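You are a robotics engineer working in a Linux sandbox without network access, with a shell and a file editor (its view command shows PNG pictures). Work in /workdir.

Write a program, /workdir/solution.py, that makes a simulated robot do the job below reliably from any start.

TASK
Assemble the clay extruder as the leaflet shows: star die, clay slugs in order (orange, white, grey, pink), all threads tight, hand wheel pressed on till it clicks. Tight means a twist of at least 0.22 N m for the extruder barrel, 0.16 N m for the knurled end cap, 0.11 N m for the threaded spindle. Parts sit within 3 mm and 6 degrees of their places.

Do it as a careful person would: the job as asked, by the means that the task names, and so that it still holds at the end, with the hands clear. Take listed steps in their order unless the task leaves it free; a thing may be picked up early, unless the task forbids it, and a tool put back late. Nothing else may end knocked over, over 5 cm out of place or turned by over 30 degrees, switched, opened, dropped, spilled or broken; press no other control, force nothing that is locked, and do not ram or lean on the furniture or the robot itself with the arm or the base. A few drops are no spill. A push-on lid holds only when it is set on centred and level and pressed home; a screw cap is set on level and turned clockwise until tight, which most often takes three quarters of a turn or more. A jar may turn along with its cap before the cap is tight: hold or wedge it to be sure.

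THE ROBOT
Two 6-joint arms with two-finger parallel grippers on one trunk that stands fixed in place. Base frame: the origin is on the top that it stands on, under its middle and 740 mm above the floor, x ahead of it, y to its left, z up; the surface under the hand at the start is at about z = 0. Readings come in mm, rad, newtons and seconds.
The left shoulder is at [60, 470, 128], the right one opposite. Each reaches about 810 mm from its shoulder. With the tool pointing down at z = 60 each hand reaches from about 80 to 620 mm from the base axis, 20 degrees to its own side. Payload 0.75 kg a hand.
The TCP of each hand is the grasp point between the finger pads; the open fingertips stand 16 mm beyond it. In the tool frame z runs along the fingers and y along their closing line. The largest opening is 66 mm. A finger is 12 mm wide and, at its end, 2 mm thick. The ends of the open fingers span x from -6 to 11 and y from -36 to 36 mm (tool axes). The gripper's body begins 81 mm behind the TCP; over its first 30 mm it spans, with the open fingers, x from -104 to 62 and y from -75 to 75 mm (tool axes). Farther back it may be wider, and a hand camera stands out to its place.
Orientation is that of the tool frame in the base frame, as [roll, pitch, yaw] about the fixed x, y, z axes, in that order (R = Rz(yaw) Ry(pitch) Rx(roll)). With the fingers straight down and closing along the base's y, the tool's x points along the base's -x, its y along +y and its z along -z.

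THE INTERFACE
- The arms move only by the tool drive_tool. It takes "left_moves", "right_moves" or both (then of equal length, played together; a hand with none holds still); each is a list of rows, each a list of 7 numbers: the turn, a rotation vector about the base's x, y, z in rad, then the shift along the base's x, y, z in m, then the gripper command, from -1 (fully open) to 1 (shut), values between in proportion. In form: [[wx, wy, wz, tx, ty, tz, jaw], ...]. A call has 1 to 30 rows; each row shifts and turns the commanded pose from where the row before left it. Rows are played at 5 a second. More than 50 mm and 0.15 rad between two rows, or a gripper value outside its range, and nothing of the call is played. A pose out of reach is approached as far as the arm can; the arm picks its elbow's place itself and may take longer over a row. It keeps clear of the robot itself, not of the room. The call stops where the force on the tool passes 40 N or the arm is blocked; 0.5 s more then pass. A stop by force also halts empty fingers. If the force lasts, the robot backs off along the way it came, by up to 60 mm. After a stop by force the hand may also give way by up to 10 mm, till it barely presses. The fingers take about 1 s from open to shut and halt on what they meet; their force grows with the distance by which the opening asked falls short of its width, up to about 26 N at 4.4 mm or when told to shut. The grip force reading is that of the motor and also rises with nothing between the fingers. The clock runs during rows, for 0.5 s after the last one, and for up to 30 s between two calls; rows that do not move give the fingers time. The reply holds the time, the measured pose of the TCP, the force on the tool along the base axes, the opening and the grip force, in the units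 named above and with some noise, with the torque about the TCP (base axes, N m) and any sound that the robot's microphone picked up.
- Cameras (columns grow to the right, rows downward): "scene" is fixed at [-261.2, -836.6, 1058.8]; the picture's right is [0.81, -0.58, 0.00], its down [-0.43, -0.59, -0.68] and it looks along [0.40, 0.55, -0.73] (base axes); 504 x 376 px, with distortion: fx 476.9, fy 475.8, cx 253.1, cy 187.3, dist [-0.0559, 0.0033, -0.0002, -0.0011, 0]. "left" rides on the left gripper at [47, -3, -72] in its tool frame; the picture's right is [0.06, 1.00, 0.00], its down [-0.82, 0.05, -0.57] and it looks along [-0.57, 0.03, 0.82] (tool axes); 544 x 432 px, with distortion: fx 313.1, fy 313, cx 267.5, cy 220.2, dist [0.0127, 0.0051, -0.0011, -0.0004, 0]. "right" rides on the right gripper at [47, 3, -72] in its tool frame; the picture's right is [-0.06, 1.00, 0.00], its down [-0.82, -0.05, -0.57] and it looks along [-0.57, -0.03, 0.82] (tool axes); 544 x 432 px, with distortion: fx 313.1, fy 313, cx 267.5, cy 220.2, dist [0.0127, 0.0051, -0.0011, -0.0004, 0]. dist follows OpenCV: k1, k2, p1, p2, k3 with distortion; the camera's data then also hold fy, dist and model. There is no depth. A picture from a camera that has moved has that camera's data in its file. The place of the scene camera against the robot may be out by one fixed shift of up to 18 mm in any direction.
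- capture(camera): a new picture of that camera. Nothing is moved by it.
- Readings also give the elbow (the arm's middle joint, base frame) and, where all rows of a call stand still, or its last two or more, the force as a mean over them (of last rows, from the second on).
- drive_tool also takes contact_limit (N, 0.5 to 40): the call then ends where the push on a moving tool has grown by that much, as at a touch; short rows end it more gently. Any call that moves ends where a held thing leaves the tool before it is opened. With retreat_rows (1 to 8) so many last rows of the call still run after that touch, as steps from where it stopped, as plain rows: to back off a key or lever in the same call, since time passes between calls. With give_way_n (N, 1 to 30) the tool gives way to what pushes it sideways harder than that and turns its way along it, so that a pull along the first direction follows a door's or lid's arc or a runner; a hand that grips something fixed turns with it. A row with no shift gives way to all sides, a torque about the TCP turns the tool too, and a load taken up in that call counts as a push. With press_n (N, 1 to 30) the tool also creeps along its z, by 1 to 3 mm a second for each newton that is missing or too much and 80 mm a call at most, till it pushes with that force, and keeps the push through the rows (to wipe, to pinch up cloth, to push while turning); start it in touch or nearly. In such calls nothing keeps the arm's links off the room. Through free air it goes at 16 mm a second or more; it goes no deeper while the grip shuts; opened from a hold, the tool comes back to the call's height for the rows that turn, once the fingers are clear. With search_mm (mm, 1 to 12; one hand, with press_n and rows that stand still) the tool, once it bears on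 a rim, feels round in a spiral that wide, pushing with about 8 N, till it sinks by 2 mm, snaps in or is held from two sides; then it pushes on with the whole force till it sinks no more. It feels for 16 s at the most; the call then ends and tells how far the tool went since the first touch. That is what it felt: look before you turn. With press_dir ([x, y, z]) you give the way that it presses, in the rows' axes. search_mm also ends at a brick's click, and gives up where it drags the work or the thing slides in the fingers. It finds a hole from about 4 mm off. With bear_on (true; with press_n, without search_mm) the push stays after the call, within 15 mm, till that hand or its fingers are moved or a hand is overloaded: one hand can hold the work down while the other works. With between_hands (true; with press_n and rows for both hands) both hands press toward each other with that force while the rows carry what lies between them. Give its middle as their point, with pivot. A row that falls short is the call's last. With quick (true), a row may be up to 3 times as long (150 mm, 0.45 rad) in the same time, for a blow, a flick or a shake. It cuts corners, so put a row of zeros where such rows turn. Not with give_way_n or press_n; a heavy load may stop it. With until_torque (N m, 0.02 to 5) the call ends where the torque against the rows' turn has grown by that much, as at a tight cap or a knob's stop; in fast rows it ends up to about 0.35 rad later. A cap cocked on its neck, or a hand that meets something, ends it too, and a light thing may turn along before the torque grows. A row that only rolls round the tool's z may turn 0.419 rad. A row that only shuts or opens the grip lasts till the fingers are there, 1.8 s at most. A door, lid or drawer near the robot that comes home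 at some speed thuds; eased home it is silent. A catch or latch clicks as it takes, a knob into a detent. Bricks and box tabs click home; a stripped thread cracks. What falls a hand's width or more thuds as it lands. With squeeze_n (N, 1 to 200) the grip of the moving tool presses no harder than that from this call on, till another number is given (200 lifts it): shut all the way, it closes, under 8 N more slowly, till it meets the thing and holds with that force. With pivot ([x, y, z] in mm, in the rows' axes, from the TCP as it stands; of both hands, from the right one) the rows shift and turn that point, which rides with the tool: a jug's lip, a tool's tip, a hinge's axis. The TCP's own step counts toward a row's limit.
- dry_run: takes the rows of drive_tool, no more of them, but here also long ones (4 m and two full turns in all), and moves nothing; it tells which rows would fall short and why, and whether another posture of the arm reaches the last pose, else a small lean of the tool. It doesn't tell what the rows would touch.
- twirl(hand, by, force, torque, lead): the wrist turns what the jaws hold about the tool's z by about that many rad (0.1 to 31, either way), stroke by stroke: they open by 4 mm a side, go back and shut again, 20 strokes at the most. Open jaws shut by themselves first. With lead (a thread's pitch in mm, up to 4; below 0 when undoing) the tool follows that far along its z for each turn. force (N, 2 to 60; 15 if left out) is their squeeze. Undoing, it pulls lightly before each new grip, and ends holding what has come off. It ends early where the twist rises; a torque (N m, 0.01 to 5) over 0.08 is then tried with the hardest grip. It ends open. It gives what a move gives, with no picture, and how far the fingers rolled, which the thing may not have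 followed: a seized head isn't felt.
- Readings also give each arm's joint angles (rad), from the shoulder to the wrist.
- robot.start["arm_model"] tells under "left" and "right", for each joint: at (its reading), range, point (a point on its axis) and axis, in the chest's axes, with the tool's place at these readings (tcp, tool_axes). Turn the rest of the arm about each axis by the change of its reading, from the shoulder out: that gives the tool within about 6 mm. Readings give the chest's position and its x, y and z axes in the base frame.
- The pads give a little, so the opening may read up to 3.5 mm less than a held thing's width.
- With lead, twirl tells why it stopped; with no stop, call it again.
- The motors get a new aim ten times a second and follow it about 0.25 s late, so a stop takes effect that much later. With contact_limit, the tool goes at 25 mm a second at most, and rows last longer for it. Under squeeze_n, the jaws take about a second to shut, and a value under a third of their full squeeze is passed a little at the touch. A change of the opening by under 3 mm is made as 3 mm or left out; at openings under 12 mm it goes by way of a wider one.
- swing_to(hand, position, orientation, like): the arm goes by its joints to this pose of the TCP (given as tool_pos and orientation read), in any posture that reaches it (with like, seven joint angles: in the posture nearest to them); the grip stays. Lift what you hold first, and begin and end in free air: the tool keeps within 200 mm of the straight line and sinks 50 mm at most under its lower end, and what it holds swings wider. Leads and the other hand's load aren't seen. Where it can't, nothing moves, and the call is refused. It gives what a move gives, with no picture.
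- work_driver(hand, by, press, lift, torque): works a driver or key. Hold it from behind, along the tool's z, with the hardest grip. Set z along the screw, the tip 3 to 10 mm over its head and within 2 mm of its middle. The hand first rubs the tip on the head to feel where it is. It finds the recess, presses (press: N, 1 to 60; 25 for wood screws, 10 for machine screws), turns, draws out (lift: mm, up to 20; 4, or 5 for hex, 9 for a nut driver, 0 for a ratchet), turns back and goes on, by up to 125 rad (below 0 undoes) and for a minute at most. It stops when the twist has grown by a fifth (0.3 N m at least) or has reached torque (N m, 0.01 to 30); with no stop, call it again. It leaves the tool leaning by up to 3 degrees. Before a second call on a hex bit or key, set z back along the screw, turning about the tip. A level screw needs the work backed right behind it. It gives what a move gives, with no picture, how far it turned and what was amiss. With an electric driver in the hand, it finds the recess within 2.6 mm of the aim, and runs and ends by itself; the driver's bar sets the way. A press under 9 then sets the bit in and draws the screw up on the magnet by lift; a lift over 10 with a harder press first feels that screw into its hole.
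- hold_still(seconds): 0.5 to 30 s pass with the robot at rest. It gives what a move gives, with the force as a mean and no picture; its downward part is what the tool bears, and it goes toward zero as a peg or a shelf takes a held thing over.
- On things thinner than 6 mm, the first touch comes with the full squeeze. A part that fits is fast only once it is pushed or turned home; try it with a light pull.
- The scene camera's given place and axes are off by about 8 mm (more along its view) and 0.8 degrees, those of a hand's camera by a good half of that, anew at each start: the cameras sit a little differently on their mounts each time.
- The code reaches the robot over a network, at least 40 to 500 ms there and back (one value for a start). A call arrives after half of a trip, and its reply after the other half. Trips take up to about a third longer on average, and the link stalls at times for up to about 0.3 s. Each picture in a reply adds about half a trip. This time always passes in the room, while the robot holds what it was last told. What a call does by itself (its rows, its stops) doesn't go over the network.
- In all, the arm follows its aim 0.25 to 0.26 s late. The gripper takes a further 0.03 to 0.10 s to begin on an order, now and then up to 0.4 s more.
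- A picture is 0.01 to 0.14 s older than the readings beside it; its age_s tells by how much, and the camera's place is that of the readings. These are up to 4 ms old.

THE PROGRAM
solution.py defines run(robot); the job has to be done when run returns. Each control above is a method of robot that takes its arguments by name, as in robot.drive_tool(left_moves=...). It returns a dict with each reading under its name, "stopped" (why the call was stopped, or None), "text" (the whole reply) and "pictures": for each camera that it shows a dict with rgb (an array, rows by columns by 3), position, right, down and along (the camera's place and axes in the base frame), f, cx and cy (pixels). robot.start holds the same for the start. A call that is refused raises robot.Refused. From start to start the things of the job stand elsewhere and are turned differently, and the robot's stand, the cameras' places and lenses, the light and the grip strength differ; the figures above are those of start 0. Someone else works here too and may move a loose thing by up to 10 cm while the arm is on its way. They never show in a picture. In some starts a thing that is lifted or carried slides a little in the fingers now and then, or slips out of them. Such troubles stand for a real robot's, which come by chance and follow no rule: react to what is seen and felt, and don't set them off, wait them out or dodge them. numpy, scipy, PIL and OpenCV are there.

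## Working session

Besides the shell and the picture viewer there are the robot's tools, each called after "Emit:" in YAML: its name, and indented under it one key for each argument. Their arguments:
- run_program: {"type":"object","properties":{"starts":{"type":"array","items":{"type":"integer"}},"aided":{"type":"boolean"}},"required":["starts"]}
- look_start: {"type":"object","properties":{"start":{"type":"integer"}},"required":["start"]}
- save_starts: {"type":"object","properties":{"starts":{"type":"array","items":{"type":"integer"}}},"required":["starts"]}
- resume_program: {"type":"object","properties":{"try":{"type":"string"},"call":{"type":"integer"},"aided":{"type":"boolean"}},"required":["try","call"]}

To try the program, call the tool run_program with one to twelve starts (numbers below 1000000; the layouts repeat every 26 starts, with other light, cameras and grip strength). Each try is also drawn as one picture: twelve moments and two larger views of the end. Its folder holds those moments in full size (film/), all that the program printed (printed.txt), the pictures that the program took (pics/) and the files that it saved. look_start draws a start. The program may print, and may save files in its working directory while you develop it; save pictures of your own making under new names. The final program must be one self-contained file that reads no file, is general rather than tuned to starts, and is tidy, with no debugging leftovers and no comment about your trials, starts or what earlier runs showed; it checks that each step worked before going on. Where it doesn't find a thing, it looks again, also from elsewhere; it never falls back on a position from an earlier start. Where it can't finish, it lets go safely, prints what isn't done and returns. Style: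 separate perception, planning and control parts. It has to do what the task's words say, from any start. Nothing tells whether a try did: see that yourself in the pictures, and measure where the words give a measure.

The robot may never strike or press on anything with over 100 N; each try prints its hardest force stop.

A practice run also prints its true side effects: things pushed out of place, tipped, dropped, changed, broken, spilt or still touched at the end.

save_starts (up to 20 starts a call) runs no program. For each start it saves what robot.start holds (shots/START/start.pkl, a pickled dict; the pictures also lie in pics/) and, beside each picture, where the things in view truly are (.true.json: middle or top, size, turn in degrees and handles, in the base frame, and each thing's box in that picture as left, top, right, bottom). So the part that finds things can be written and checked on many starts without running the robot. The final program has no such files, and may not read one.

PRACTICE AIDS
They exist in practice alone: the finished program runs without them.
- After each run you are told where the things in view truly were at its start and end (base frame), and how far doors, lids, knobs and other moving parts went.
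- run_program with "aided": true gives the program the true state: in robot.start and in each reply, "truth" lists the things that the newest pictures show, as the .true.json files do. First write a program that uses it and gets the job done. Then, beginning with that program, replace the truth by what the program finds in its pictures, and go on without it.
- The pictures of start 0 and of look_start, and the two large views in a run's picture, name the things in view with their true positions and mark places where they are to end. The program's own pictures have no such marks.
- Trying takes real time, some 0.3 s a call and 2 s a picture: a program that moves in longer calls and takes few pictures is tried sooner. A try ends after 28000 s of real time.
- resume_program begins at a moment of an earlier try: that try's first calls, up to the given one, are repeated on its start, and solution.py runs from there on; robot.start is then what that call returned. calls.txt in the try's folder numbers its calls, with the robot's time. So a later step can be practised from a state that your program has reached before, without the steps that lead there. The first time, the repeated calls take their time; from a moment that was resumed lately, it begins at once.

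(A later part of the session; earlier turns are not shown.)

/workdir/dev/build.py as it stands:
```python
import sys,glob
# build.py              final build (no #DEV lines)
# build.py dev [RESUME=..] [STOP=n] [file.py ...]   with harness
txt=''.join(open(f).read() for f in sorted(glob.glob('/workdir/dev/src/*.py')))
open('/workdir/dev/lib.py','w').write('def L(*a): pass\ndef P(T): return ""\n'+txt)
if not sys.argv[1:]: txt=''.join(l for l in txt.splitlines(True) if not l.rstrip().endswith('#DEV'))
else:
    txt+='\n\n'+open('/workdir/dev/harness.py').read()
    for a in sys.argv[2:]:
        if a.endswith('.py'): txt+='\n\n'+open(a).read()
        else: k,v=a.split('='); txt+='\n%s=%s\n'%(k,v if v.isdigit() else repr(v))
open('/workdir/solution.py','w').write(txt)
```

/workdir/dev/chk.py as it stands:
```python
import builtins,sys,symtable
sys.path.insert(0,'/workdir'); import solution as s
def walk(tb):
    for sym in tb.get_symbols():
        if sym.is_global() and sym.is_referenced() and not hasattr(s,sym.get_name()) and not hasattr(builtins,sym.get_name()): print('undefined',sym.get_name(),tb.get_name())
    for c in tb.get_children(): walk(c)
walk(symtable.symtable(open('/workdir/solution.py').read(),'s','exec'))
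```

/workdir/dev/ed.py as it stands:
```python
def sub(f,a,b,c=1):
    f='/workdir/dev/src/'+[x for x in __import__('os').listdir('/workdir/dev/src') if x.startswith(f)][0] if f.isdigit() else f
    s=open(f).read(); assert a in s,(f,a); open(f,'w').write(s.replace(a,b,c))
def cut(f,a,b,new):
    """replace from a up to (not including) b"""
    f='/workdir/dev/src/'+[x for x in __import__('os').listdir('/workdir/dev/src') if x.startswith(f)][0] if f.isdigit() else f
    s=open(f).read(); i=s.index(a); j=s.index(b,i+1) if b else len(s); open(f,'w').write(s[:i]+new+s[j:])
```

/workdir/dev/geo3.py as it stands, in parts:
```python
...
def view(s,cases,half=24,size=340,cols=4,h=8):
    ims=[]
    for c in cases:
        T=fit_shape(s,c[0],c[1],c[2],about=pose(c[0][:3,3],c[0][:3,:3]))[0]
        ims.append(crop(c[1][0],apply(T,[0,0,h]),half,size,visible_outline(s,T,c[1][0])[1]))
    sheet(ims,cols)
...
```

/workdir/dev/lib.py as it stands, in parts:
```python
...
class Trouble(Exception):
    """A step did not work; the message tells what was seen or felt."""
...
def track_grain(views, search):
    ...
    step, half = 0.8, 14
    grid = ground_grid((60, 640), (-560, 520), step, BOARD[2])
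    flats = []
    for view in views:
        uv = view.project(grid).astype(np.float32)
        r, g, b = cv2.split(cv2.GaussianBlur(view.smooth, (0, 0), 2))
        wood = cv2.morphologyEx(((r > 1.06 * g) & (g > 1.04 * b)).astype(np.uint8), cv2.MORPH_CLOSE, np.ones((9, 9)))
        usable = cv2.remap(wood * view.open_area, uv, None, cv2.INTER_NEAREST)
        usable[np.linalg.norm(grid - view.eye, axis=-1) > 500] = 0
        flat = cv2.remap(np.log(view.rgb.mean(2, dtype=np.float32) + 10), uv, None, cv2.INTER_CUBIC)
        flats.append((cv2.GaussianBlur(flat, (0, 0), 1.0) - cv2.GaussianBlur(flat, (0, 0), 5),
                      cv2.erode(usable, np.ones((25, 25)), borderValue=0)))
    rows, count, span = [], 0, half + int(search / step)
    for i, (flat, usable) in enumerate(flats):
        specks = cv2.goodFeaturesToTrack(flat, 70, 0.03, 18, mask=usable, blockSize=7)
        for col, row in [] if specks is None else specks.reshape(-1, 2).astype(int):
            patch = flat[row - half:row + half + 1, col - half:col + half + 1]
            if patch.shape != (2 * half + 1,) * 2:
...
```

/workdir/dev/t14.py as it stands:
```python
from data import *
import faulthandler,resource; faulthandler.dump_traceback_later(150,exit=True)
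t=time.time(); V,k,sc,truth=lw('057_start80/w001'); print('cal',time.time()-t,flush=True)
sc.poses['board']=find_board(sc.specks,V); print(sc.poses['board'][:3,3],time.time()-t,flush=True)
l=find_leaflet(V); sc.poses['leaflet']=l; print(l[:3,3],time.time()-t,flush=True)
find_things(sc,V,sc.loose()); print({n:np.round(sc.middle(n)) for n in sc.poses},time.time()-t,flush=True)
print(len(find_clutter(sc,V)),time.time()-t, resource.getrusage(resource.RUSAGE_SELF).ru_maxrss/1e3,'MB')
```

```bash
cd /workdir/dev && cat > e4.py <<'EOF'
from ed import *
sub('40','''        usable[np.linalg.norm(grid - view.eye, axis=-1) > 500] = 0
''','''        usable[np.linalg.norm(grid - view.eye.astype(np.float32), axis=-1) > 500] = 0
''')
EOF
python3 e4.py; python3 build.py dev; python3 t14.py | grep -v board; grep -v "settle\|fits " ../runs/057_start76/log.txt | grep -B12 -A8 "TROUBLE" | cut -c1-220;  grep -v "fits " ../runs/057_start81/log.txt | grep -B9 "TROUBLE" | cut -c1-220; grep -v "fits " ../runs/057_start82/log.txt | grep -B9 "TROUBLE" | cut -c1-220
```

```text
start 97 MB peak, now 100 0.0 s
cal 314 MB peak, now 191 6.4 s
leaflet 314 MB peak, now 297 7.0 s
things 344 MB peak, now 320 20.7 s
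78
clutter 344 MB peak, now 320 21.0 s
CHECKPOINT s11 call 510 t 1167.2 cpu 49 06:25:25
DONE screw the cap tight
relay spindle tool [ 343.9 -403.6   29.5] tilt 28.8 yaw 162.4 held [-69.9   0.   56. ] tilt 55.0 yaw 180.0 52
hover spindle right [ 320.2 -394.1   84.9] tilt 28.6 yaw 162.3 seen [ 428.1 -430.7   13.8] tilt 83.8 yaw -18.8 moved [-0.01 -0.55 -0.25] q 0.50 
  gripped 27.0 25.7 held [-70.1  -0.2  56.4] tilt 55.1 yaw 179.5 
  in hand [-68.9   2.4  56.3] tilt 54.5 yaw 179.5 [ 0.81 -0.03 -0.58] 0.47 opening 27.0 at [ 426.2 -429.2   55.4] tilt 83.1 yaw -18.4 
set down spindle standing [ 434.2 -287.3   13.8] tilt 0.0 yaw -43.8 [ 438.5 -291.1  102.6] tilt 54.5 yaw 133.5
  in hand [-69.1   2.4  56.7] tilt 54.4 yaw 179.5 [ 0.81 -0.03 -0.58] 0.71 opening 27.0 at [ 471.7 -256.3   75.7] tilt 0.7 yaw -43.7 
  aim block [ 434.1 -287.5    8.8] tilt 0.0 yaw 1.0 moved [-0.05 -0.21  0.04] 0.84 
  in hand [-69.4   2.4  56.7] tilt 54.5 yaw 179.5 [ 0.81 -0.03 -0.58] 0.72 opening 27.0 at [ 433.1 -287.9   59.1] tilt 0.8 yaw -43.8 
  lowered tool [ 438.4 -290.9  146.8] tilt 54.3 yaw 134.0 F [1.9, 1.1, -1.0] M [-0.01, 0.05, -0.01] op 27.0
  pressed [ 434.8 -286.4   53.4] tilt 0.8 yaw -43.6 tool [ 438.8 -291.6  142.7] tilt 54.9 yaw 134.9 F [0.29, 0.05, 3.79] M [0.02, -0.09, 0.0] op 27.0
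TROUBLE screw the spindle tight the spindle does not go into the block 
  in hand [-69.4   2.3  56.7] tilt 54.5 yaw 179.5 [ 0.81 -0.03 -0.58] 0.73 opening 27.0 at [ 433.8 -288.9  101.4] tilt 1.0 yaw -43.7 
set down spindle standing [ 434.1 -287.5   14. ] tilt 0.0 yaw -43.9 [ 438.4 -291.5  103.4] tilt 54.5 yaw 133.6
  in hand [-69.4   2.3  56.7] tilt 54.5 yaw 179.5 [ 0.81 -0.03 -0.58] 0.72 opening 27.0 at [ 466.8 -256.9   78.1] tilt 0.5 yaw -44.3 
  aim block [ 433.8 -288.6    8.9] tilt 0.0 yaw 0.9 moved [-0.29 -1.18 -0.06] 0.81 
  in hand [-69.5   2.2  56.6] tilt 54.6 yaw 179.5 [ 0.81 -0.03 -0.58] 0.72 opening 27.0 at [ 434.2 -286.6   64.1] tilt 0.1 yaw -43.4 
  lowered tool [ 438.1 -293.   147.4] tilt 54.6 yaw 133.3 F [0.5, 0.1, -0.2] M [0.06, 0.05, -0.01] op 27.0
  pressed [ 432.7 -289.3   13.3] tilt 0.4 yaw -43.9 tool [ 437.3 -293.8  102.8] tilt 55.0 yaw 133.8 F [0.1, 0.16, 3.19] M [-0.06, -0.07, -0.02] op 27.0
FOUND shift 0 stand q0.93 !! at [ 350. -163.   31.]; block q0.89 !! at [ 433. -289.   31.]; wheel q1.10 !! at [513. 266.  18.]; square die q0.85 !! at [275. 303.  14.]; spindle q0.76 !! at [ 433. -289.   67.]
  peek piston 
  in tube piston [ 0.5 -0.5 -3. ] 0.70
CHECKPOINT s10 call 428 t 877.4 cpu 43 06:16:41
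DONE put the piston in
relay cap tool [451.2   1.1  31.1] tilt 12.0 yaw 132.0 held [ 5.5  0.  21.7] tilt 12.0 yaw 180.0 66.0
hover cap left [442.   11.2  76.5] tilt 11.2 yaw 132.4 seen [451.7  -1.3   8.7] tilt 0.0 yaw -47.7 moved [ 1.07 -3.02 -0.07] q 0.76 
    settle left 0 [-1.56  2.9  -0.97] [-0.11 -0.55  1.19  0.16 -0.18 -0.06] [-1  1 -1 -1 -1 -1]
    settle left 1 [ 2.67 -0.45  2.99] [-0.09 -0.15 -0.2  -0.23 -0.29 -0.08] [-1  1 -1 -1 -1 -1]
    settle left 2 [-2.31  0.6  -3.43] [ 0.05 -0.01  0.61  0.27 -0.15 -0.06] [-1  1 -1 -1 -1 -1]
TROUBLE screw the cap tight something holds the left hand 4 mm off its place 
  out tool [ 265.9 -115.8  103.1] tilt 0.3 yaw -118.0 F [0.2, -1.0, -1.5] M [-0.09, 0.01, -0.02] op 0.0 [-0.27  0.04]
FOUND shift 0 stand q0.89 !! at [ 267. -110.   30.]
CHECKPOINT s02 call 51 t 128.2 cpu 31 06:00:16
DONE bring the stand within reach
relay holder tool [ 81.5 -44.8  29. ] tilt 22.0 yaw 144.0 held [-6.4  0.  28.2] tilt 22.0 yaw 180.0 66.0
hover holder left [ 98.5 -55.6  75.7] tilt 22.3 yaw 143.8 seen [ 78.1 -43.7   0.3] tilt 0.0 yaw -36.0 moved [ 0.38 -1.64 -0.26] q 1.15 
    settle left 0 [-1.11 -0.79 -0.87] [ 0.15  0.73 -1.16 -0.01  0.85  0.25] [ 1 -1  1  1 -1 -1]
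    settle left 1 [-1.43  0.57 -5.51] [ 0.15  0.31  0.51 -0.03 -0.6   0.09] [ 1 -1  1  1 -1 -1]
    settle left 2 [ 1.01 -0.13  6.26] [-0.05 -0.45 -0.4  -0.15  0.67  0.16] [ 1 -1  1  1 -1 -1]
TROUBLE seat the die holder something holds the left hand 6 mm off its place 
```

```bash
cd /workdir/dev; wc -l src/*; grep -n "def settle" -A45 src/70_arm*
```

```text
   184 src/10_geometry.py
    80 src/20_robot.py
    74 src/30_things.py
   232 src/40_views.py
   107 src/45_fit.py
   364 src/50_find.py
    54 src/55_measure.py
   436 src/60_plan.py
   170 src/70_arm.py
   264 src/80_job.py
   358 src/90_assembly.py
  2323 total
125:    def settle(self, T, within=0.5, way=None):
126-        """Brings the TCP, or the foot of what is held, to its place in T, from behind or from a given way.
127-
128-        Joints that slide slowly stop where they should, so each try is a short stroke of them all.
129-        """
130-        goal, point = self.posture(T), self.held[:3, 3] if self.load else np.zeros(3)
131-        stroke = self.posture(backed_off(T, 8) if way is None else shifted(T, 8 * way)) - goal
132-        way = np.where(stroke < 0, -1, 1)
133-        stroke = way * np.maximum(np.abs(stroke), 3 * DEAD_BAND + 0.5 * DEG)
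134-        misses = []
135-        for slack in within + 0.15 * np.arange(8):
136-            end = goal - self.joints - way * DEAD_BAND - self.lead
137-            self.play([(end + stroke) / 2, *np.linspace(end + stroke, end, 10)], rest=1)
138-            miss = apply(T, point) - apply(self.tool, point)
139-            L('    settle', self.side, len(misses), miss, np.degrees(goal - self.joints), -way)  #DEV
140-            if np.hypot(*miss[:2]) < slack and abs(miss[2]) < 0.6 + slack:
141-                break
142-            misses.append(np.linalg.norm(miss))
143-            if len(misses) > 2 and min(misses[-2:]) > 4:
144-                raise Trouble(f"something holds the {self.side} hand {misses[-1]:.0f} mm off its place")
145-
146-    def roll(self, to, step=0.4, rest=1, **options):
147-        """Rolls the wrist alone to an angle. The other joints slip to their aims meanwhile."""
148-        by = to - self.joints[5]
149-        stopped = self.play(np.linspace(0, [0, 0, 0, 0, 0, by], 2 + int(abs(by) / step))[1:], rest, **options)
150-        if abs(by) > 2:
151-            self.lead[:5] = 0
152-        return stopped
153-
154-    def turn(self, by, step, rest=1, **options):
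155-        """Turns what is held clockwise about the upright through its foot."""
156-        angles = np.linspace(0, -by, 2 + int(abs(by) / step))[1:]
157-        return self.play([self.posture(spun(self.tool, a, self.carried[:3, 3])) - self.joints for a in angles], rest, **options)
158-
159-    def press(self, force, most=45.0):
160-        """Lets what is held sink under a light push until it rests, or has gone so far."""
161-        start = height = self.tool[2, 3]
162-        for _ in range(8):
163-            self.still(8, press_n=force, press_dir=[0, 0, -1])
164-            height, before = self.tool[2, 3], height
165-            if before - height < 1 or start - height > most:
166-                break
167-
168-    def look(self):
169-        picture = self.robot.capture(camera=self.side)["pictures"][self.side]
170-        return View(picture, self.kin, self.read_joints, self.opening)
```

```bash
cd /workdir/dev; cat ed.py; python3 - <<'E'
from ed import *
sub('70','''            misses.append(np.linalg.norm(miss))
            if len(misses) > 2 and min(misses[-2:]) > 4:
                raise Trouble(f"something holds the {self.side} hand {misses[-1]:.0f} mm off its place")
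''','''            misses.append(miss)
            if len(misses) > 2 and miss @ misses[-2] > 4 ** 2:
                raise Trouble(f"something holds the {self.side} hand {np.linalg.norm(miss):.0f} mm off its place")
''')
E
sed -n 1,124p src/70_arm.py
```

```text
def sub(f,a,b,c=1):
    f='/workdir/dev/src/'+[x for x in __import__('os').listdir('/workdir/dev/src') if x.startswith(f)][0] if f.isdigit() else f
    s=open(f).read(); assert a in s,(f,a); open(f,'w').write(s.replace(a,b,c))
def cut(f,a,b,new):
    """replace from a up to (not including) b"""
    f='/workdir/dev/src/'+[x for x in __import__('os').listdir('/workdir/dev/src') if x.startswith(f)][0] if f.isdigit() else f
    s=open(f).read(); i=s.index(a); j=s.index(b,i+1) if b else len(s); open(f,'w').write(s[:i]+new+s[j:])


# ======================================================================================
# Control: one arm
# ======================================================================================

# How far a joint's aim must lead it, at least, before friction lets it go.
DEAD_BAND = np.array([0.21, 0.40, 0.26, 0.075, 0.075, 0.2]) * DEG
# How far the joints hang below their aims under the arm's weight.
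SAG = np.array([0, 0.75, 0.4, 0, 0, 0]) * DEG


class Arm:
    """Moves one arm in calibrated coordinates and makes up for its joints' friction."""

    def __init__(self, robot, side):
        self.robot, self.side = robot, side
        self.kin = Kinematics(side, robot.start)
        self.jaw = -1.0
        self.load, self.held = None, None  # the name of what it holds, and its pose in the tool frame
        self.lead = np.zeros(6)  # where each joint's aim lies within its dead band
        self.take(robot.start)

    def take(self, reply):
        self.reply = reply
        R = Rotation.from_euler("xyz", reply[self.side + "_orientation"]).as_matrix()
        read = np.delete(reply[self.side + "_joint angles"], 2)
        from_pose = self.kin.joints(pose(reply[self.side + "_tool_pos"], R))
        agree = from_pose is not None and np.abs(from_pose - read).max() < 0.02
        self.read_joints = from_pose if agree else read

    @property
    def joints(self):
        return self.read_joints + self.kin.offsets

    @property
    def tool(self):
        return self.kin.tool(self.joints)

    @property
    def carried(self):
        """The pose of the held part."""
        return self.tool @ self.held

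    @property
    def opening(self):
        return self.reply[self.side + "_gripper_width"]

    @property
    def twist(self):
        """The torque that holds against a clockwise turn."""
        return self.reply[self.side + "_moment"][2]

    def send(self, rows, **options):
        """Plays rows; tells whether a stop that was asked for ended them."""
        rows = [[*map(float, row), float(self.jaw)] for row in rows]
        self.take(self.robot.drive_tool(**{self.side + "_moves": rows}, **options))
        if self.load and (self.opening < width_in_pads(self.load, self.held) / 2 or "left the tool" in str(self.reply["stopped"])):
            name, self.load = self.load, None
            raise Trouble(f"the {name} slipped out of the {self.side} hand")
        if self.reply["stopped"] and "until_torque" not in options:
            raise Trouble(self.reply["stopped"])
        return bool(self.reply["stopped"])

    def still(self, count=1, **options):
        return self.send(np.zeros((count, 6)), **options)

    def set_jaw(self, opening):
        self.jaw = 1 - 2 * min(opening, FULL_OPENING) / FULL_OPENING

    def grip(self, opening, **options):
        self.set_jaw(opening)
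        self.still(2, **options)

    def play(self, moves, rest=0, **options):
        """Plays a row for each joint move (all counted from here), then rest rows that stand still."""
        moves = np.vstack([np.zeros(6), moves])
        poses = [self.kin.tool(q) for q in self.read_joints + self.lead - SAG + moves]
        rows = []
        for a, b, step in zip(poses, poses[1:], np.diff(moves, axis=0)):
            turn, shift = vec_rot(b[:3, :3] @ a[:3, :3].T), (b[:3, 3] - a[:3, 3]) / 1000
            parts = 1 + int(max(np.linalg.norm(turn) / (0.149 if step[:5].any() else 0.41), np.linalg.norm(shift) / 0.049))
            rows += [np.r_[turn, shift] / parts] * parts
            self.lead = np.clip(self.lead + step, -DEAD_BAND, DEAD_BAND)
        rows += [np.zeros(6)] * rest
        return any(self.send(rows[i:i + 30], **options) for i in range(0, len(rows), 30))

    def follow(self, path, pace=45.0, rest=0, **options):
        """Runs along a list of postures, starting and ending gently; pace is mm a row."""
        corners = np.array([self.joints, *path])
        dense = [corners[0]]
        for a, b in zip(corners, corners[1:]):
            dense.extend(np.linspace(a, b, 2 + int(np.abs(b - a).max() / 0.03))[1:])
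        poses = np.array([self.kin.tool(q) for q in dense])
        shifts = np.linalg.norm(np.diff(poses[:, :3, 3], axis=0), axis=1)
        turns = np.linalg.norm(vec_rot(poses[1:, :3, :3] @ poses[:-1, :3, :3].transpose(0, 2, 1)), axis=1)
        effort = np.r_[0, np.cumsum(np.maximum(shifts / pace, turns / 0.135) + 1e-9)]
        steps = np.arange(int(effort[-1]) + 3)
        speeds = np.minimum(1, 0.45 * (1 + np.minimum(steps, steps[::-1])))
        marks = np.cumsum(speeds) / speeds.sum() * effort[-1]
        moves = np.array([np.interp(marks, effort, q) for q in np.transpose(dense)]).T - corners[0]
        lead, leads = self.lead, []
        for step in np.diff(moves, axis=0, prepend=0):
            lead = np.clip(lead + step * 6, -DEAD_BAND, DEAD_BAND)
            leads.append(lead - self.lead)
        return self.play(moves + leads, rest, **options)

    def posture(self, T):
        q = self.kin.joints(T)
        if q is None or self.kin.to_limits(q) < 0:
            raise Trouble(f"the {self.side} arm cannot reach {np.round(T[:3, 3])}")
        return q

    def glide(self, T, pace=20.0, **options):
        """Moves in a straight line."""
        return self.follow([self.posture(step) for step in between(self.tool, T, 15.0)], pace, **options)

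    def rise(self, height):
        """Moves straight up, or where the joints forbid that, swings up about the shoulder."""
        steps = [self.kin.joints(T) for T in between(self.tool, shifted(self.tool, height * UP), 15.0)]
        if any(q is None or self.kin.to_limits(q) < 0 for q in steps):
            steps = [self.joints - [0, height / self.kin.bearing(self.tool[:3, 3])[1], 0, 0, 0, 0]]
        self.follow(steps, 20.0, rest=1)
```

```bash
cd /workdir/dev; cat src/80_job.py
```

```text
# ======================================================================================
# Control: finding, taking and setting down
# ======================================================================================

# Where each hand looks at the table from: azimuth, radius, height, turn and lean.
SURVEY = [(0, 300, 250, 30, -15), (20, 300, 250, -30, -15), (20, 360, 250, 60, -30), (40, 420, 250, 60, -15),
          (40, 470, 250, 60, 0), (70, 300, 250, 30, -15), (70, 240, 250, 0, -15), (60, 360, 250, -60, -30)]


class Handling:
    """Both arms at work among the things on the table."""

    def __init__(self, robot):
        self.robot = robot  #DEV
        self.arms = {side: Arm(robot, side) for side in SIDES}
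        self.fitter = self.arms["right"]
        self.scene = Scene()
        self.surveys = 0
        self.just_found = None  # a thing that was looked for from close by and not touched since

    @property
    def kins(self):
        return [arm.kin for arm in self.arms.values()]

    def arm_of(self, kin):
        return next(arm for arm in self.arms.values() if arm.kin is kin)

    @staticmethod
    def spheres(arm):
        hand = hand_spheres(max(arm.opening, (1 - arm.jaw) * FULL_OPENING / 2))
        return np.vstack([hand, load_spheres(arm.load, arm.held)]) if arm.load else hand

    def route(self, arm, T, rest):
        for _ in range(3):
            arm.follow(plan_route(self.scene, arm.kin, arm.joints, arm.posture(T), self.spheres(arm)), rest=rest)
            if np.linalg.norm((arm.tool - T)[:3, 3]) < 25:
                return
            L('  SHORT', P(T), rd(arm))  #DEV
        raise Trouble(f"the {arm.side} hand does not get to where it is sent")

    def park(self, arm):
        T = arm.kin.around_shoulder(-5 * DEG, 260, 270)
        if np.linalg.norm(arm.tool[:3, 3] - T[:3, 3]) > 40:
            self.route(arm, T, 0)

    def travel(self, arm, T, rest=2):
        """Takes a hand through free air to a pose, with the other one out of the way."""
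        for other in self.arms.values():
            if other is not arm:
                self.park(other)
        self.route(arm, T, rest)

    def views_from(self, arm, poses):
        arm.set_jaw(FULL_OPENING)
        views = []
        for T in poses:
            if arm.kin.reaches(T) and min(self.scene.room(arm.kin, arm.posture(T), self.spheres(arm))) > 15:
                self.travel(arm, T)
                views.append(arm.look())
        return views

    def survey(self):
        """Pictures of the whole table, from other places each time."""
        swing = (0, 10, -10)[self.surveys % 3]
        self.surveys += 1
        return [view for arm in self.arms.values() for view in self.views_from(arm, [
            arm.kin.around_shoulder((azimuth + swing) * DEG, radius, height, (turn - 2 * swing) * DEG, lean * DEG)
            for azimuth, radius, height, turn, lean in SURVEY])]

    def get_bearings(self):
        """Calibrates the arms and finds all the things."""
        scene = self.scene = Scene()
        for arm in self.arms.values():
            arm.kin.forget_calibration()
        views = self.survey()
        keep_views(self, views, 'survey')  #DEV
        scene.poses["board"] = find_board(calibrate(views), views)
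        leaflet = find_leaflet(views)
        if leaflet is not None:
            scene.poses["leaflet"] = leaflet
        self.look_for(scene.loose(), views)
        self.fitter = min(self.arms.values(), key=lambda arm: arm.kin.bearing(scene.middle("block"))[1])

    def look_for(self, names, views):
        """Finds things in some views; for those that are missing it looks over the table again."""
        scene = self.scene
        for surveys_left in (2, 1, 0):
            find_things(scene, views, names)
            report(self, names)  #DEV
            if len(views) > 5:
                scene.clutter = find_clutter(scene, views)
            names = [name for name in names if name not in scene.poses and name != "square die"]
            if not names or not surveys_left:
                break
            if len(views) > 5:
                scene.ruled_out = []
            views.clear()
            views += self.survey()
            keep_views(self, views, 'again')  #DEV
        if set(names) - set(PARTS):
            raise Trouble(f"the {' and the '.join(names)} cannot be seen")

    def look_near(self, name):
        """Looks for a thing about the place where it was last seen."""
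        point = self.scene.middle(name)
        arm = min(self.arms.values(), key=lambda a: a.kin.bearing(point)[1])
        views = self.views_from(arm, list(outlooks(self.scene, arm.kin, point)))
        keep_views(self, views, 'near')  #DEV
        self.look_for([name], views)
        self.just_found = name

    def close_look(self, arm, name, T):
        """A thing's pose as the hand sees it from just before it; None if it was elsewhere and had to be found anew."""
        view, trusted, self.just_found = arm.look(), self.just_found == name, None
        seen, quality = refine(self.scene, name, T, [view], 4, doubt=0.0 if trusted else 0.8)
        L('hover', name, arm.side, P(arm.tool), 'seen', P(seen), 'moved', (seen - T)[:3, 3], 'q %.2f' % quality, tr(self, name))  #DEV
        show(view, [(SHAPES[name], seen)], 'hover_' + name)  #DEV
        if quality > 0.3 and abs(seen[:3, 2] @ T[:3, 2]) > 0.96:
            return seen
        if trusted and quality > 0.12:
            return T
        if trusted:
            self.scene.ruled_out.append((name, self.scene.middle(name)))
        self.look_near(name)
        return None

    def pick(self, name, grasp):
        """Takes a part and lifts it clear; False if it does not lie as the grasp was planned."""
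        arm, scene, part = self.arm_of(grasp.kin), self.scene, PARTS[name]
        arm.set_jaw(grasp.opening)
        self.travel(arm, backed_off(grasp.tool, HOVER))
        planned = grasp.tool @ grasp.held
        T = self.close_look(arm, name, planned)
        if T is None:
            return False
        scene.poses[name] = T = pose(T[:3, 3], turn_onto(planned[:3, 2], T[:3, 2]) @ planned[:3, :3])
        tool = T @ inverse(grasp.held)
        if np.linalg.norm((tool - grasp.tool)[:3, 3]) > 7 or angle_between(tool[:3, 2], grasp.tool[:3, 2]) > 8 * DEG:
            return False
        arm.glide(backed_off(tool, 12))
        arm.settle(tool, within=1.0)
        held = inverse(arm.tool) @ T
        arm.grip(0, squeeze_n=part.squeeze)
        L('  gripped', arm.opening, arm.reply[arm.side + '_grasp_force'], 'held', P(held), tr(self, name))  #DEV
        if abs(arm.opening + 0.8 - width_in_pads(name, held)) > 3:
            if arm.opening < 5:
                scene.ruled_out.append((name, scene.middle(name)))
            raise Trouble(f"the fingers closed to {arm.opening:.0f} mm, which is not the width of the {name}")
        view = self.lift(arm, name, held)
        if name == "holder":
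            arm.held = inverse(view.tool) @ turn_to_corners(view.tool @ arm.held, [view])
            L('  hex yaw %.1f' % (np.degrees(yaw_of(arm.carried)) % 60), tr(self, name))  #DEV
        return True

    def lift(self, arm, name, held):
        """Lifts a gripped part clear, and returns a view of it in the fingers."""
        height = 75 if stands_in_block(self.scene, name) else 45
        arm.load, arm.held = name, held
        self.scene.remove(name)
        arm.rise(height)
        return self.check_hold(arm)

    @staticmethod
    def check_hold(arm):
        """Measures how the part sits in the fingers, and returns the view."""
        view = arm.look()
        arm.held, support = fit_held(arm.load, arm.held, view)
        L('  in hand', P(arm.held), arm.held[:3, 2], '%.2f' % support, 'opening', arm.opening, 'at', P(arm.carried), tr(arm, arm.load))  #DEV
        show(view, [(SHAPES[arm.load], view.tool @ arm.held)], 'held_' + arm.load)  #DEV
        return view

    def release(self, arm, back=35):
        name, arm.load = arm.load, None
        self.scene.poses[name] = arm.tool @ arm.held
        arm.grip(opening_for(name))
        if back:
            arm.glide(backed_off(arm.tool, back))

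    def aim(self, arm, base, turns):
        """Looks at a base from beside it: the pose, in one of some turns, that stands the held part on it."""
        scene, name = self.scene, arm.load
        place = plan_release(scene, arm.kin, name, arm.held, [pose(scene.top(base), R) for R in turns], [base])
        if place is None:
            raise Trouble(f"the hand cannot bring the {name} to the {base}")
        self.travel(arm, plan_side_look(scene, arm.kin, place @ inverse(arm.held), self.spheres(arm)))
        view = self.check_hold(arm)
        load = [(SHAPES[name], view.tool @ arm.held)]
        T, support = fit_mounted(scene, base, view, (3, 3, 1, 0, 0, 2 * (base not in PARTS)), load)
        L('  aim', base, P(T), 'moved', (T - scene.poses[base])[:3, 3], '%.2f' % support, tr(self, base))  #DEV
        show(view, load + [(SHAPES[base], T)], 'aim_' + name)  #DEV
        if support < 0.2:
            raise Trouble(f"the {base} is not where it was")
        scene.move(base, T)
        return pose(apply(T, height_of(base) * UP), place[:3, :3])

    def lower(self, arm, place, height):
        """Brings the held part to some height over a place, with a last look at its hold on the way."""
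        arm.glide(shifted(place, 12 * UP) @ inverse(arm.held), rest=1)
        self.check_hold(arm)
        arm.settle(shifted(place, height * UP) @ inverse(arm.held), way=UP)
        L('  lowered', rd(arm))  #DEV

    def set_down(self, arm, attitudes=ATTITUDES):
        """Puts the held part where the fitting arm can go on with it, in the first attitude that can be done."""
        scene, name = self.scene, arm.load
        for attitude in attitudes:
            place = plan_place(scene, arm.kin, name, arm.held, self.fitter.kin, attitude)
            if place is not None:
                break
        else:
            raise Trouble(f"there is no free place to set the {name} down")
        L('set down', name, attitude, P(place), P(place @ inverse(arm.held)))  #DEV
        if name == "spindle" and attitude == "standing":
            self.lower(arm, self.aim(arm, "block", [place[:3, :3]]), 3)
            arm.press(3)
            L('  pressed', P(arm.carried), rd(arm))  #DEV
            if arm.carried[2, 3] > place[2, 3] + 8:
                raise Trouble("the spindle does not go into the block")
            place = pose([*scene.poses["block"][:2, 3], place[2, 3]], place[:3, :3])
        else:
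            self.travel(arm, shifted(place, 30 * UP) @ inverse(arm.held))
            self.check_hold(arm)
            arm.glide(shifted(place, 10 * UP) @ inverse(arm.held))
            arm.settle(shifted(place, 0.7 * UP) @ inverse(arm.held), within=2.0, way=UP)
            place = shifted(place, (arm.carried - place)[:3, 3] * [1, 1, 0])
        self.release(arm)
        if attitude == "leaning":
            place = resting(name, apply(place, height_of(name) / 3 * UP), np.eye(3), scene.level(place[:3, 3]))
        scene.poses[name] = place

    def relay(self, name):
        """Moves a part to a better place."""
        grasp = plan_relay(self.scene, self.kins, self.fitter.kin, name)
        L('relay', name, 'tool', P(grasp.tool), 'held', P(grasp.held), grasp.opening)  #DEV
        if self.pick(name, grasp):
            self.set_down(self.arm_of(grasp.kin))

    def fetch(self, name):
        """Gets a part into the fitting hand, held squarely from above."""
        for _ in range(8):
            if name not in self.scene.poses:
                raise Trouble(f"the {name} cannot be seen")
            grasp = ready_grasp(self.scene, self.fitter.kin, name)
            if grasp is None:
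                self.relay(name)
            elif self.pick(name, grasp):
                if held_squarely(name, self.fitter.held):
                    return
                self.set_down(self.fitter)
        raise Trouble(f"the {name} could not be taken squarely")

    def let_go(self, attitudes=ATTITUDES):
        """Sets down what is held and takes the hands clear."""
        for arm in sorted(self.arms.values(), key=lambda arm: arm.tool[2, 3]):
            if not arm.load:
                arm.grip(max(arm.opening + 16, 30) if arm.opening > 5 else 0)
            if min(self.scene.room(arm.kin, arm.joints, self.spheres(arm))) < 15:
                arm.rise(55)
            if arm.load:
                self.check_hold(arm)
                self.set_down(arm, attitudes)
            self.park(arm)
```

```bash
cd /workdir/dev; cat src/90_assembly.py
```

```text
# ======================================================================================
# Control: the steps of the leaflet
# ======================================================================================

STROKE = 2.5  # the wrist rolls from minus this to this for each stroke on a thread
TRIES = 8


class Assembly(Handling):
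    grey_below = 0.03  # a pale slug that is darker than this in the hand is the grey one

    def place_stand(self):
        """Slides the stand to where the fitting arm gets upright over it, after clearing its way."""
        scene = self.scene
        for _ in range(16):
            start = scene.poses["stand"][:3, 3]
            if can_build(scene, self.fitter.kin, start):
                scene.reserved = np.array([[*start[:2], 95]])
                return
            goal, in_way = plan_slide(scene, self.fitter.kin)
            L('slide', start, goal, in_way)  #DEV
            scene.reserved = np.c_[np.linspace(start, goal, 8)[:, :2], np.full(8, 95)]
            if in_way:
                self.relay(in_way[0])
            else:
                self.push_stand(goal)
        raise Trouble("the stand could not be brought within reach")

    def push_stand(self, goal):
        scene = self.scene
        kin, tool, way = plan_push(scene, self.kins, goal)
        arm = self.arm_of(kin)
        arm.set_jaw(0)
        self.travel(arm, shifted(tool, HOVER * UP))
        seen = self.close_look(arm, "stand", scene.poses["stand"])
        if seen is None:
            return
        tool = shifted(tool, (seen - scene.poses["stand"])[:3, 3])
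        scene.move("stand", seen)
        arm.glide(shifted(tool, 22 * UP))
        arm.settle(shifted(tool, 12 * UP), within=2.0)
        arm.glide(tool)
        end, start, way = shifted(tool, way + POCKET_PLAY * unit(way)), arm.tool[:3, 3], unit(way)
        for _ in range(int(np.linalg.norm(end[:3, 3] - start) / 20) + 2):
            left = (end - arm.tool)[:3, 3] @ way
            if left < 10:
                break
            step = shifted(end, -max(0.0, left - 30) * way + (arm.tool - end)[2, 3] * UP)
            arm.glide(step, pace=8.0, press_n=4, press_dir=[0, 0, -1])
            L('  push', left, rd(arm), np.degrees(arm.tool[:2, 2]))  #DEV
        gone = (arm.tool[:3, 3] - start) @ way
        arm.still(10, press_n=1, press_dir=way.tolist())
        L('  eased', rd(arm), np.degrees(arm.tool[:2, 2]))  #DEV
        scene.move("stand", shifted(seen, max(0.0, gone - POCKET_PLAY) * way))
        over = shifted(pose(arm.tool[:3, 3], tool[:3, :3]), 50 * UP)
        for _ in range(2):
            arm.glide(over)
            L('  out', rd(arm), np.degrees(arm.tool[:2, 2]))  #DEV
        self.look_near("stand")
        self.just_found = None

    def offer(self, name, height):
        """Fetches a part and holds it at some height over the top of its base."""
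        arm, base = self.fitter, PARTS[name].base
        spins = yaw_of(self.scene.poses["stand"]) + (30 + 60 * np.arange(6)) * DEG if name == "holder" else SPINS
        for _ in range(4):
            self.fetch(name)
            place = self.aim(arm, base, [rot_z(spin) for spin in spins])
            if name == "white slug":
                self.make_sure_of_white()
            if arm.load == name and held_squarely(name, arm.held):
                return self.lower(arm, place, height)
            L('SLID', name)  #DEV
            self.set_down(arm)
        raise Trouble(f"the {name} keeps sliding in the fingers")

    def make_sure_of_white(self):
        """Swaps the names of the pale slugs if the one that was taken for white proves grey in the open light."""
        arm, scene = self.fitter, self.scene
        shade = shade_in_hand(arm.carried, arm.look())
        L('  shade %.2f' % shade)  #DEV
        if shade < self.grey_below and "grey slug" in scene.poses:
            self.grey_below = shade - 0.03
            scene.poses["white slug"], arm.load = scene.remove("grey slug"), "grey slug"

    def come_down(self, point, opening, turn=0.0):
        """Brings the fingertips down to a point of the extruder's axis."""
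        arm = self.fitter
        tool = pose(point, pointing_down(arm.kin.bearing(point)[0] + turn)) @ pose([-PAD_X * (not opening), 0, -FINGERTIP])
        arm.set_jaw(opening)
        self.travel(arm, shifted(tool, 45 * UP))
        arm.glide(shifted(tool, 12 * UP))
        arm.settle(tool, within=0.8)

    def height_over_seat(self, name):
        return self.fitter.carried[2, 3] - self.scene.seat(name)[2, 3]

    def gauge(self, name):
        """Measures in a picture how far a part of the extruder stands above its seat."""
        scene, view = self.scene, self.fitter.look()
        T, support = fit_mounted(scene, name, view, (1.5, 1.5, 2.5, 0, 0, 0))
        L('  gauge', name, (T - scene.seat(name))[:3, 3], 'was %.1f' % scene.assembled[name], '%.2f' % support, tr(self, name))  #DEV
        show(view, [(SHAPES[name], T)], 'gauge_' + name)  #DEV
        if support > 0.2:
            scene.mount(name, T[2, 3] - scene.seat(name)[2, 3])
        return scene.assembled[name]

    def seat_holder(self):
        """Lowers the holder's hexagon into the stand, turning it on the rim until it drops."""
        arm = self.fitter
        self.offer("holder", 2)
        arm.press(4)
        for _ in range(32):
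            L('  holder', self.height_over_seat('holder'), rd(arm))  #DEV
            if self.height_over_seat("holder") < 13:
                break
            arm.turn(0.039, 0.02, rest=2, press_n=4)
        else:
            raise Trouble("the holder does not go into the stand")
        self.release(arm, 40)
        self.scene.mount("holder")
        arm.still(2)
        if self.gauge("holder") > 2.5:
            raise Trouble("the holder has stuck above its seat")
        self.scene.mount("holder")

    def peek(self, name):
        """Looks down a part's tube and tells whether the part lies at its seat."""
        arm, scene = self.fitter, self.scene
        self.travel(arm, plan_peek(scene, arm.kin, scene.top(PARTS[name].base), self.spheres(arm)))
        view = arm.look()
        L('  peek', name, tr(self, name))  #DEV
        show(view, [(SHAPES[name], scene.seat(name))], 'peek_' + name)  #DEV
        above = height_in_tube(scene, name, view)
        return above is not None and -11 < above < 8

    def pull_out(self, name):
        """Closes the fingers over a tube's mouth and lifts out a part that has caught there; tells whether one has."""
        arm = self.fitter
        self.come_down(self.scene.top(PARTS[name].base) + 2.5 * UP, opening_for(name), (90, 0, 45)[self.surveys % 3] * DEG)
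        arm.grip(0, squeeze_n=PARTS[name].squeeze)
        L('NUDGE', name, arm.opening, tr(self, name))  #DEV
        if arm.opening > PARTS[name].width - 8:
            self.scene.poses[name] = arm.tool @ hold_from_above(name, 0.0)
            self.lift(arm, name, hold_from_above(name, 0.0))
            return True
        caught = arm.opening > 5
        arm.grip(opening_for(name))
        arm.rise(25)
        return caught

    def put_in_mouth(self, name):
        """Holds a part in the mouth of its tube. The die and the piston are eased past the chamfer, on which they would tip."""
        arm = self.fitter
        self.offer(name, -2.5 if name in SLUGS else 1)
        if name == "piston":
            arm.glide(shifted(arm.tool, (FINGERTIP + 2.5 - arm.held[2, 3]) * UP), pace=2.0, rest=1)
            L('  piston in by', (self.scene.top("barrel") - arm.carried[:3, 3]), rd(arm))  #DEV
        if name == "star die":
            arm.press(2)
            L('  die in by', (self.scene.top("holder") - arm.carried[:3, 3])[2], rd(arm))  #DEV
            if arm.carried[2, 3] > self.scene.top("holder")[2] - 1.5:
                raise Trouble("the star die does not go into the holder")

    def drop_in(self, name):
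        """Lets the die, a slug or the piston slide down into its tube; one that was lost may be in there already."""
        scene, offered, tube = self.scene, name in self.scene.poses, PARTS[name].base
        if offered:
            self.put_in_mouth(name)
            self.release(self.fitter, 25)
            scene.remove(name)
        if self.peek(name):
            return scene.mount(name)
        if self.pull_out(name):
            raise Trouble(f"the {name} has caught in the mouth of the {tube}")
        if self.peek(name):
            return scene.mount(name)
        if offered:
            self.look_for([name], self.survey())
        if name in scene.poses or not offered:
            raise Trouble(f"the {name} is not in the {tube}")
        print(f"The {name} went into the {tube}, but is not seen to lie flat at its seat.")
        scene.mount(name)

    def start_thread(self, name):
        """Sets a threaded part on the start of its thread."""
        arm, thread = self.fitter, THREADS[name]
        self.offer(name, 2)
        arm.press(4)
        L('  rests', self.height_over_seat(name), rd(arm))  #DEV
        if self.height_over_seat(name) > thread.travel + 2.5:
            raise Trouble(f"the {name} does not reach its thread")
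        above = min(thread.travel, max(0.0, self.height_over_seat(name) + 1.5))
        if name == "spindle":  # it would tip before its thread has caught
            above -= (STROKE - arm.joints[5]) * thread.pitch / (2 * np.pi)
            arm.turn(STROKE - arm.joints[5], 0.14)
        self.release(arm, 0)
        self.scene.mount(name, above)

    def take_thread(self, name):
        """Winds the open hand back and closes it on the extruder's axis; tells how far the part has yet to go."""
        arm, scene = self.fitter, self.scene
        arm.grip(opening_for(name))
        arm.roll(-STROKE)
        above = self.gauge(name)
        axes = turn_onto(arm.tool[:3, 2], -UP) @ arm.tool[:3, :3]
        arm.settle(pose(shifted(scene.poses[name], (FINGERTIP + PARTS[name].tips) * UP)[:3, 3], axes), within=0.8)
        arm.grip(0, squeeze_n=15)
        if arm.opening < PARTS[name].width - 5:
            scene.remove(name)
            raise Trouble(f"the {name} is not on the {PARTS[name].base}")
        return above

    def tighten(self, name, friction):
        """Twists a seated part with the hardest grip until it is firm or the fingers slip; tells the twist that it took."""
        arm, twists, most = self.fitter, [], 0.0
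        arm.grip(0, squeeze_n=200)
        while len(twists) < 24 and most < THREADS[name].firm:
            arm.roll(arm.joints[5] + 0.035, rest=2)
            twists.append(arm.twist - friction)
            most = max(most, np.median([0, 0, *twists][-3:]))
        L('  twists', np.array(twists), 'friction %.2f most %.2f' % (friction, most), tr(self, name))  #DEV
        return most

    def run_down(self, name):
        """Turns a part down its thread, stroke by stroke, until it is tight; False if it only spins at its seat."""
        arm, scene, thread = self.fitter, self.scene, THREADS[name]
        frictions, stiff, idle = [], False, 0
        for _ in range(14):
            above = self.take_thread(name)
            if stiff and above > 2.5:
                raise Trouble(f"the {name} jams {above:.0f} mm above its seat")
            if stiff and self.tighten(name, np.median(frictions or 0.07)) > 1.05 * thread.tight:
                return True
            start = arm.joints[5]
            stiff = arm.roll(STROKE, 0.3, until_torque=0.09)
            L('  stroke', arm.joints[5] - start, stiff, rd(arm))  #DEV
            scene.mount(name, max(0.0, above - (arm.joints[5] - start) * thread.pitch / (2 * np.pi)))
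            frictions += [] if stiff else [arm.twist]
            idle += above < 2 and not stiff
            if idle == 3:
                return False
        raise Trouble(f"the {name} does not get tight")

    def turn_over(self, name):
        """Takes off a part whose thread does not catch. Only one of the barrel's like ends does: it is the other."""
        arm, scene = self.fitter, self.scene
        if PARTS[name].either_way_up:
            scene.poses[name], scene.ends_known[name] = upended(name, scene.poses[name]), -UP
        L('TURN OVER', name, tr(self, name))  #DEV
        arm.grip(0, squeeze_n=PARTS[name].squeeze)
        self.lift(arm, name, inverse(arm.tool) @ scene.poses[name])
        self.set_down(arm)

    def screw_in(self, name):
        """Screws a part tight. One that was lost may have fallen into its place."""
        arm, scene = self.fitter, self.scene
        if name not in scene.poses:
            scene.mount(name, THREADS[name].travel / 2)
        for _ in range(3):
            if name in scene.assembled:
                self.come_down(scene.poses[name][:3, 3] + (PARTS[name].tips + 3) * UP, opening_for(name))
            else:
                self.start_thread(name)
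            if self.run_down(name):
                scene.mount(name)
                arm.grip(opening_for(name))
                return arm.glide(backed_off(arm.tool, 45))
            self.turn_over(name)
        raise Trouble(f"the thread of the {name} does not catch")

    def press_level(self, force):
        """Presses straight down and takes out the lean that the load gives the hand."""
        arm = self.fitter
        level = pose(arm.tool[:3, 3], turn_onto(arm.tool[:3, 2], -UP) @ arm.tool[:3, :3])
        arm.play(np.linspace(0, arm.posture(level) - arm.joints, 3)[1:], 5, press_n=force, press_dir=[0, 0, -1])
        L('  press', force, arm.tool[2, 3] - FINGERTIP - self.scene.top('wheel')[2], rd(arm), arm.reply.get('heard'))  #DEV

    def snap_on_wheel(self):
        """Sets the wheel on the spindle and presses on its hub until it clicks. One that was lost may sit there."""
        arm, scene = self.fitter, self.scene
        if "wheel" in scene.poses and "wheel" not in scene.assembled:
            self.offer("wheel", 2)
            arm.press(3)
            if self.height_over_seat("wheel") > 6:
                raise Trouble("the wheel does not go over the spindle's end")
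            self.release(arm, 45)
        scene.mount("wheel")
        self.come_down(scene.top("wheel") + 4 * UP, 0)
        arm.press(3, most=9)
        L('  on hub', arm.tool[2, 3] - FINGERTIP - scene.top('wheel')[2], rd(arm), tr(self, 'wheel'))  #DEV
        if arm.tool[2, 3] - FINGERTIP < scene.top("wheel")[2] - 4:
            scene.remove("wheel")
            raise Trouble("the wheel is not on the spindle")
        for force in range(9, 31, 3):
            self.press_level(force)
            clicked = any(word in str(arm.reply.get("heard")) for word in ("snap", "click"))
            if clicked:
                break
        for easing in (*range(force - 5, 2, -5), 1):
            self.press_level(easing)
        arm.glide(shifted(arm.tool, 45 * UP))
        if not clicked:
            raise Trouble("the wheel did not click")

    def steps(self):
        """What is to be done, in order: the words for it and the means."""
        yield "find the parts", self.get_bearings
        yield "bring the stand within reach", self.place_stand
        yield "seat the die holder", self.seat_holder
        for name in list(PARTS)[1:-1]:
            if name in THREADS:
                yield f"screw the {name} tight", partial(self.screw_in, name)
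            else:
                yield f"put the {name} in", partial(self.drop_in, name)
        yield "press the hand wheel on", self.snap_on_wheel

    def recover(self):
        """Frees the hands and looks where the loose things are now."""
        self.let_go()
        if "board" in self.scene.poses:
            views = self.survey()
            keep_views(self, views, 'recover')  #DEV
            self.look_for(self.scene.loose(), views)

    def attempt(self, words, step, failures):
        """Does a step, and tries it again after trouble; tells whether it was done."""
        for number in range(TRIES):
            try:
                if number:
                    self.recover()
                step()
                return True
            except failures as trouble:
                print(f"Trouble with '{words}': {trouble}")
                L('TROUBLE', words, trouble, traceback.format_exc() if not isinstance(trouble, Trouble) else '')  #DEV
        return False


def run(robot):
    robot = Spy(robot)  #DEV
    job, failures = Assembly(robot), (Trouble, robot.Refused)
    job = dev_job(job)  #DEV
    steps = list(job.steps())
    steps = steps[job.done:]  #DEV
    while steps and job.attempt(*steps[0], failures):
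        dev_done(job, steps[0][0])  #DEV
        del steps[0]
    for attitudes in (ATTITUDES, ATTITUDES[2:]):
        try:
            job.let_go(attitudes)
            break
        except failures as trouble:
            print(f"Trouble with taking the hands clear: {trouble}")
    dev_end(job)  #DEV
    print("Not done: " + "; ".join(words for words, _ in steps) if steps else "The extruder is assembled.")
```

```bash
cd /workdir/dev; python3 - <<'E'
from ed import *
sub('70','miss @ misses[-2] > 4 ** 2','miss @ misses[-2] > 4.5 ** 2')
E
python3 build.py dev && python3 chk.py | grep -v " top$"; cp -r src src_ctx12a
```

```text
(no output)
```

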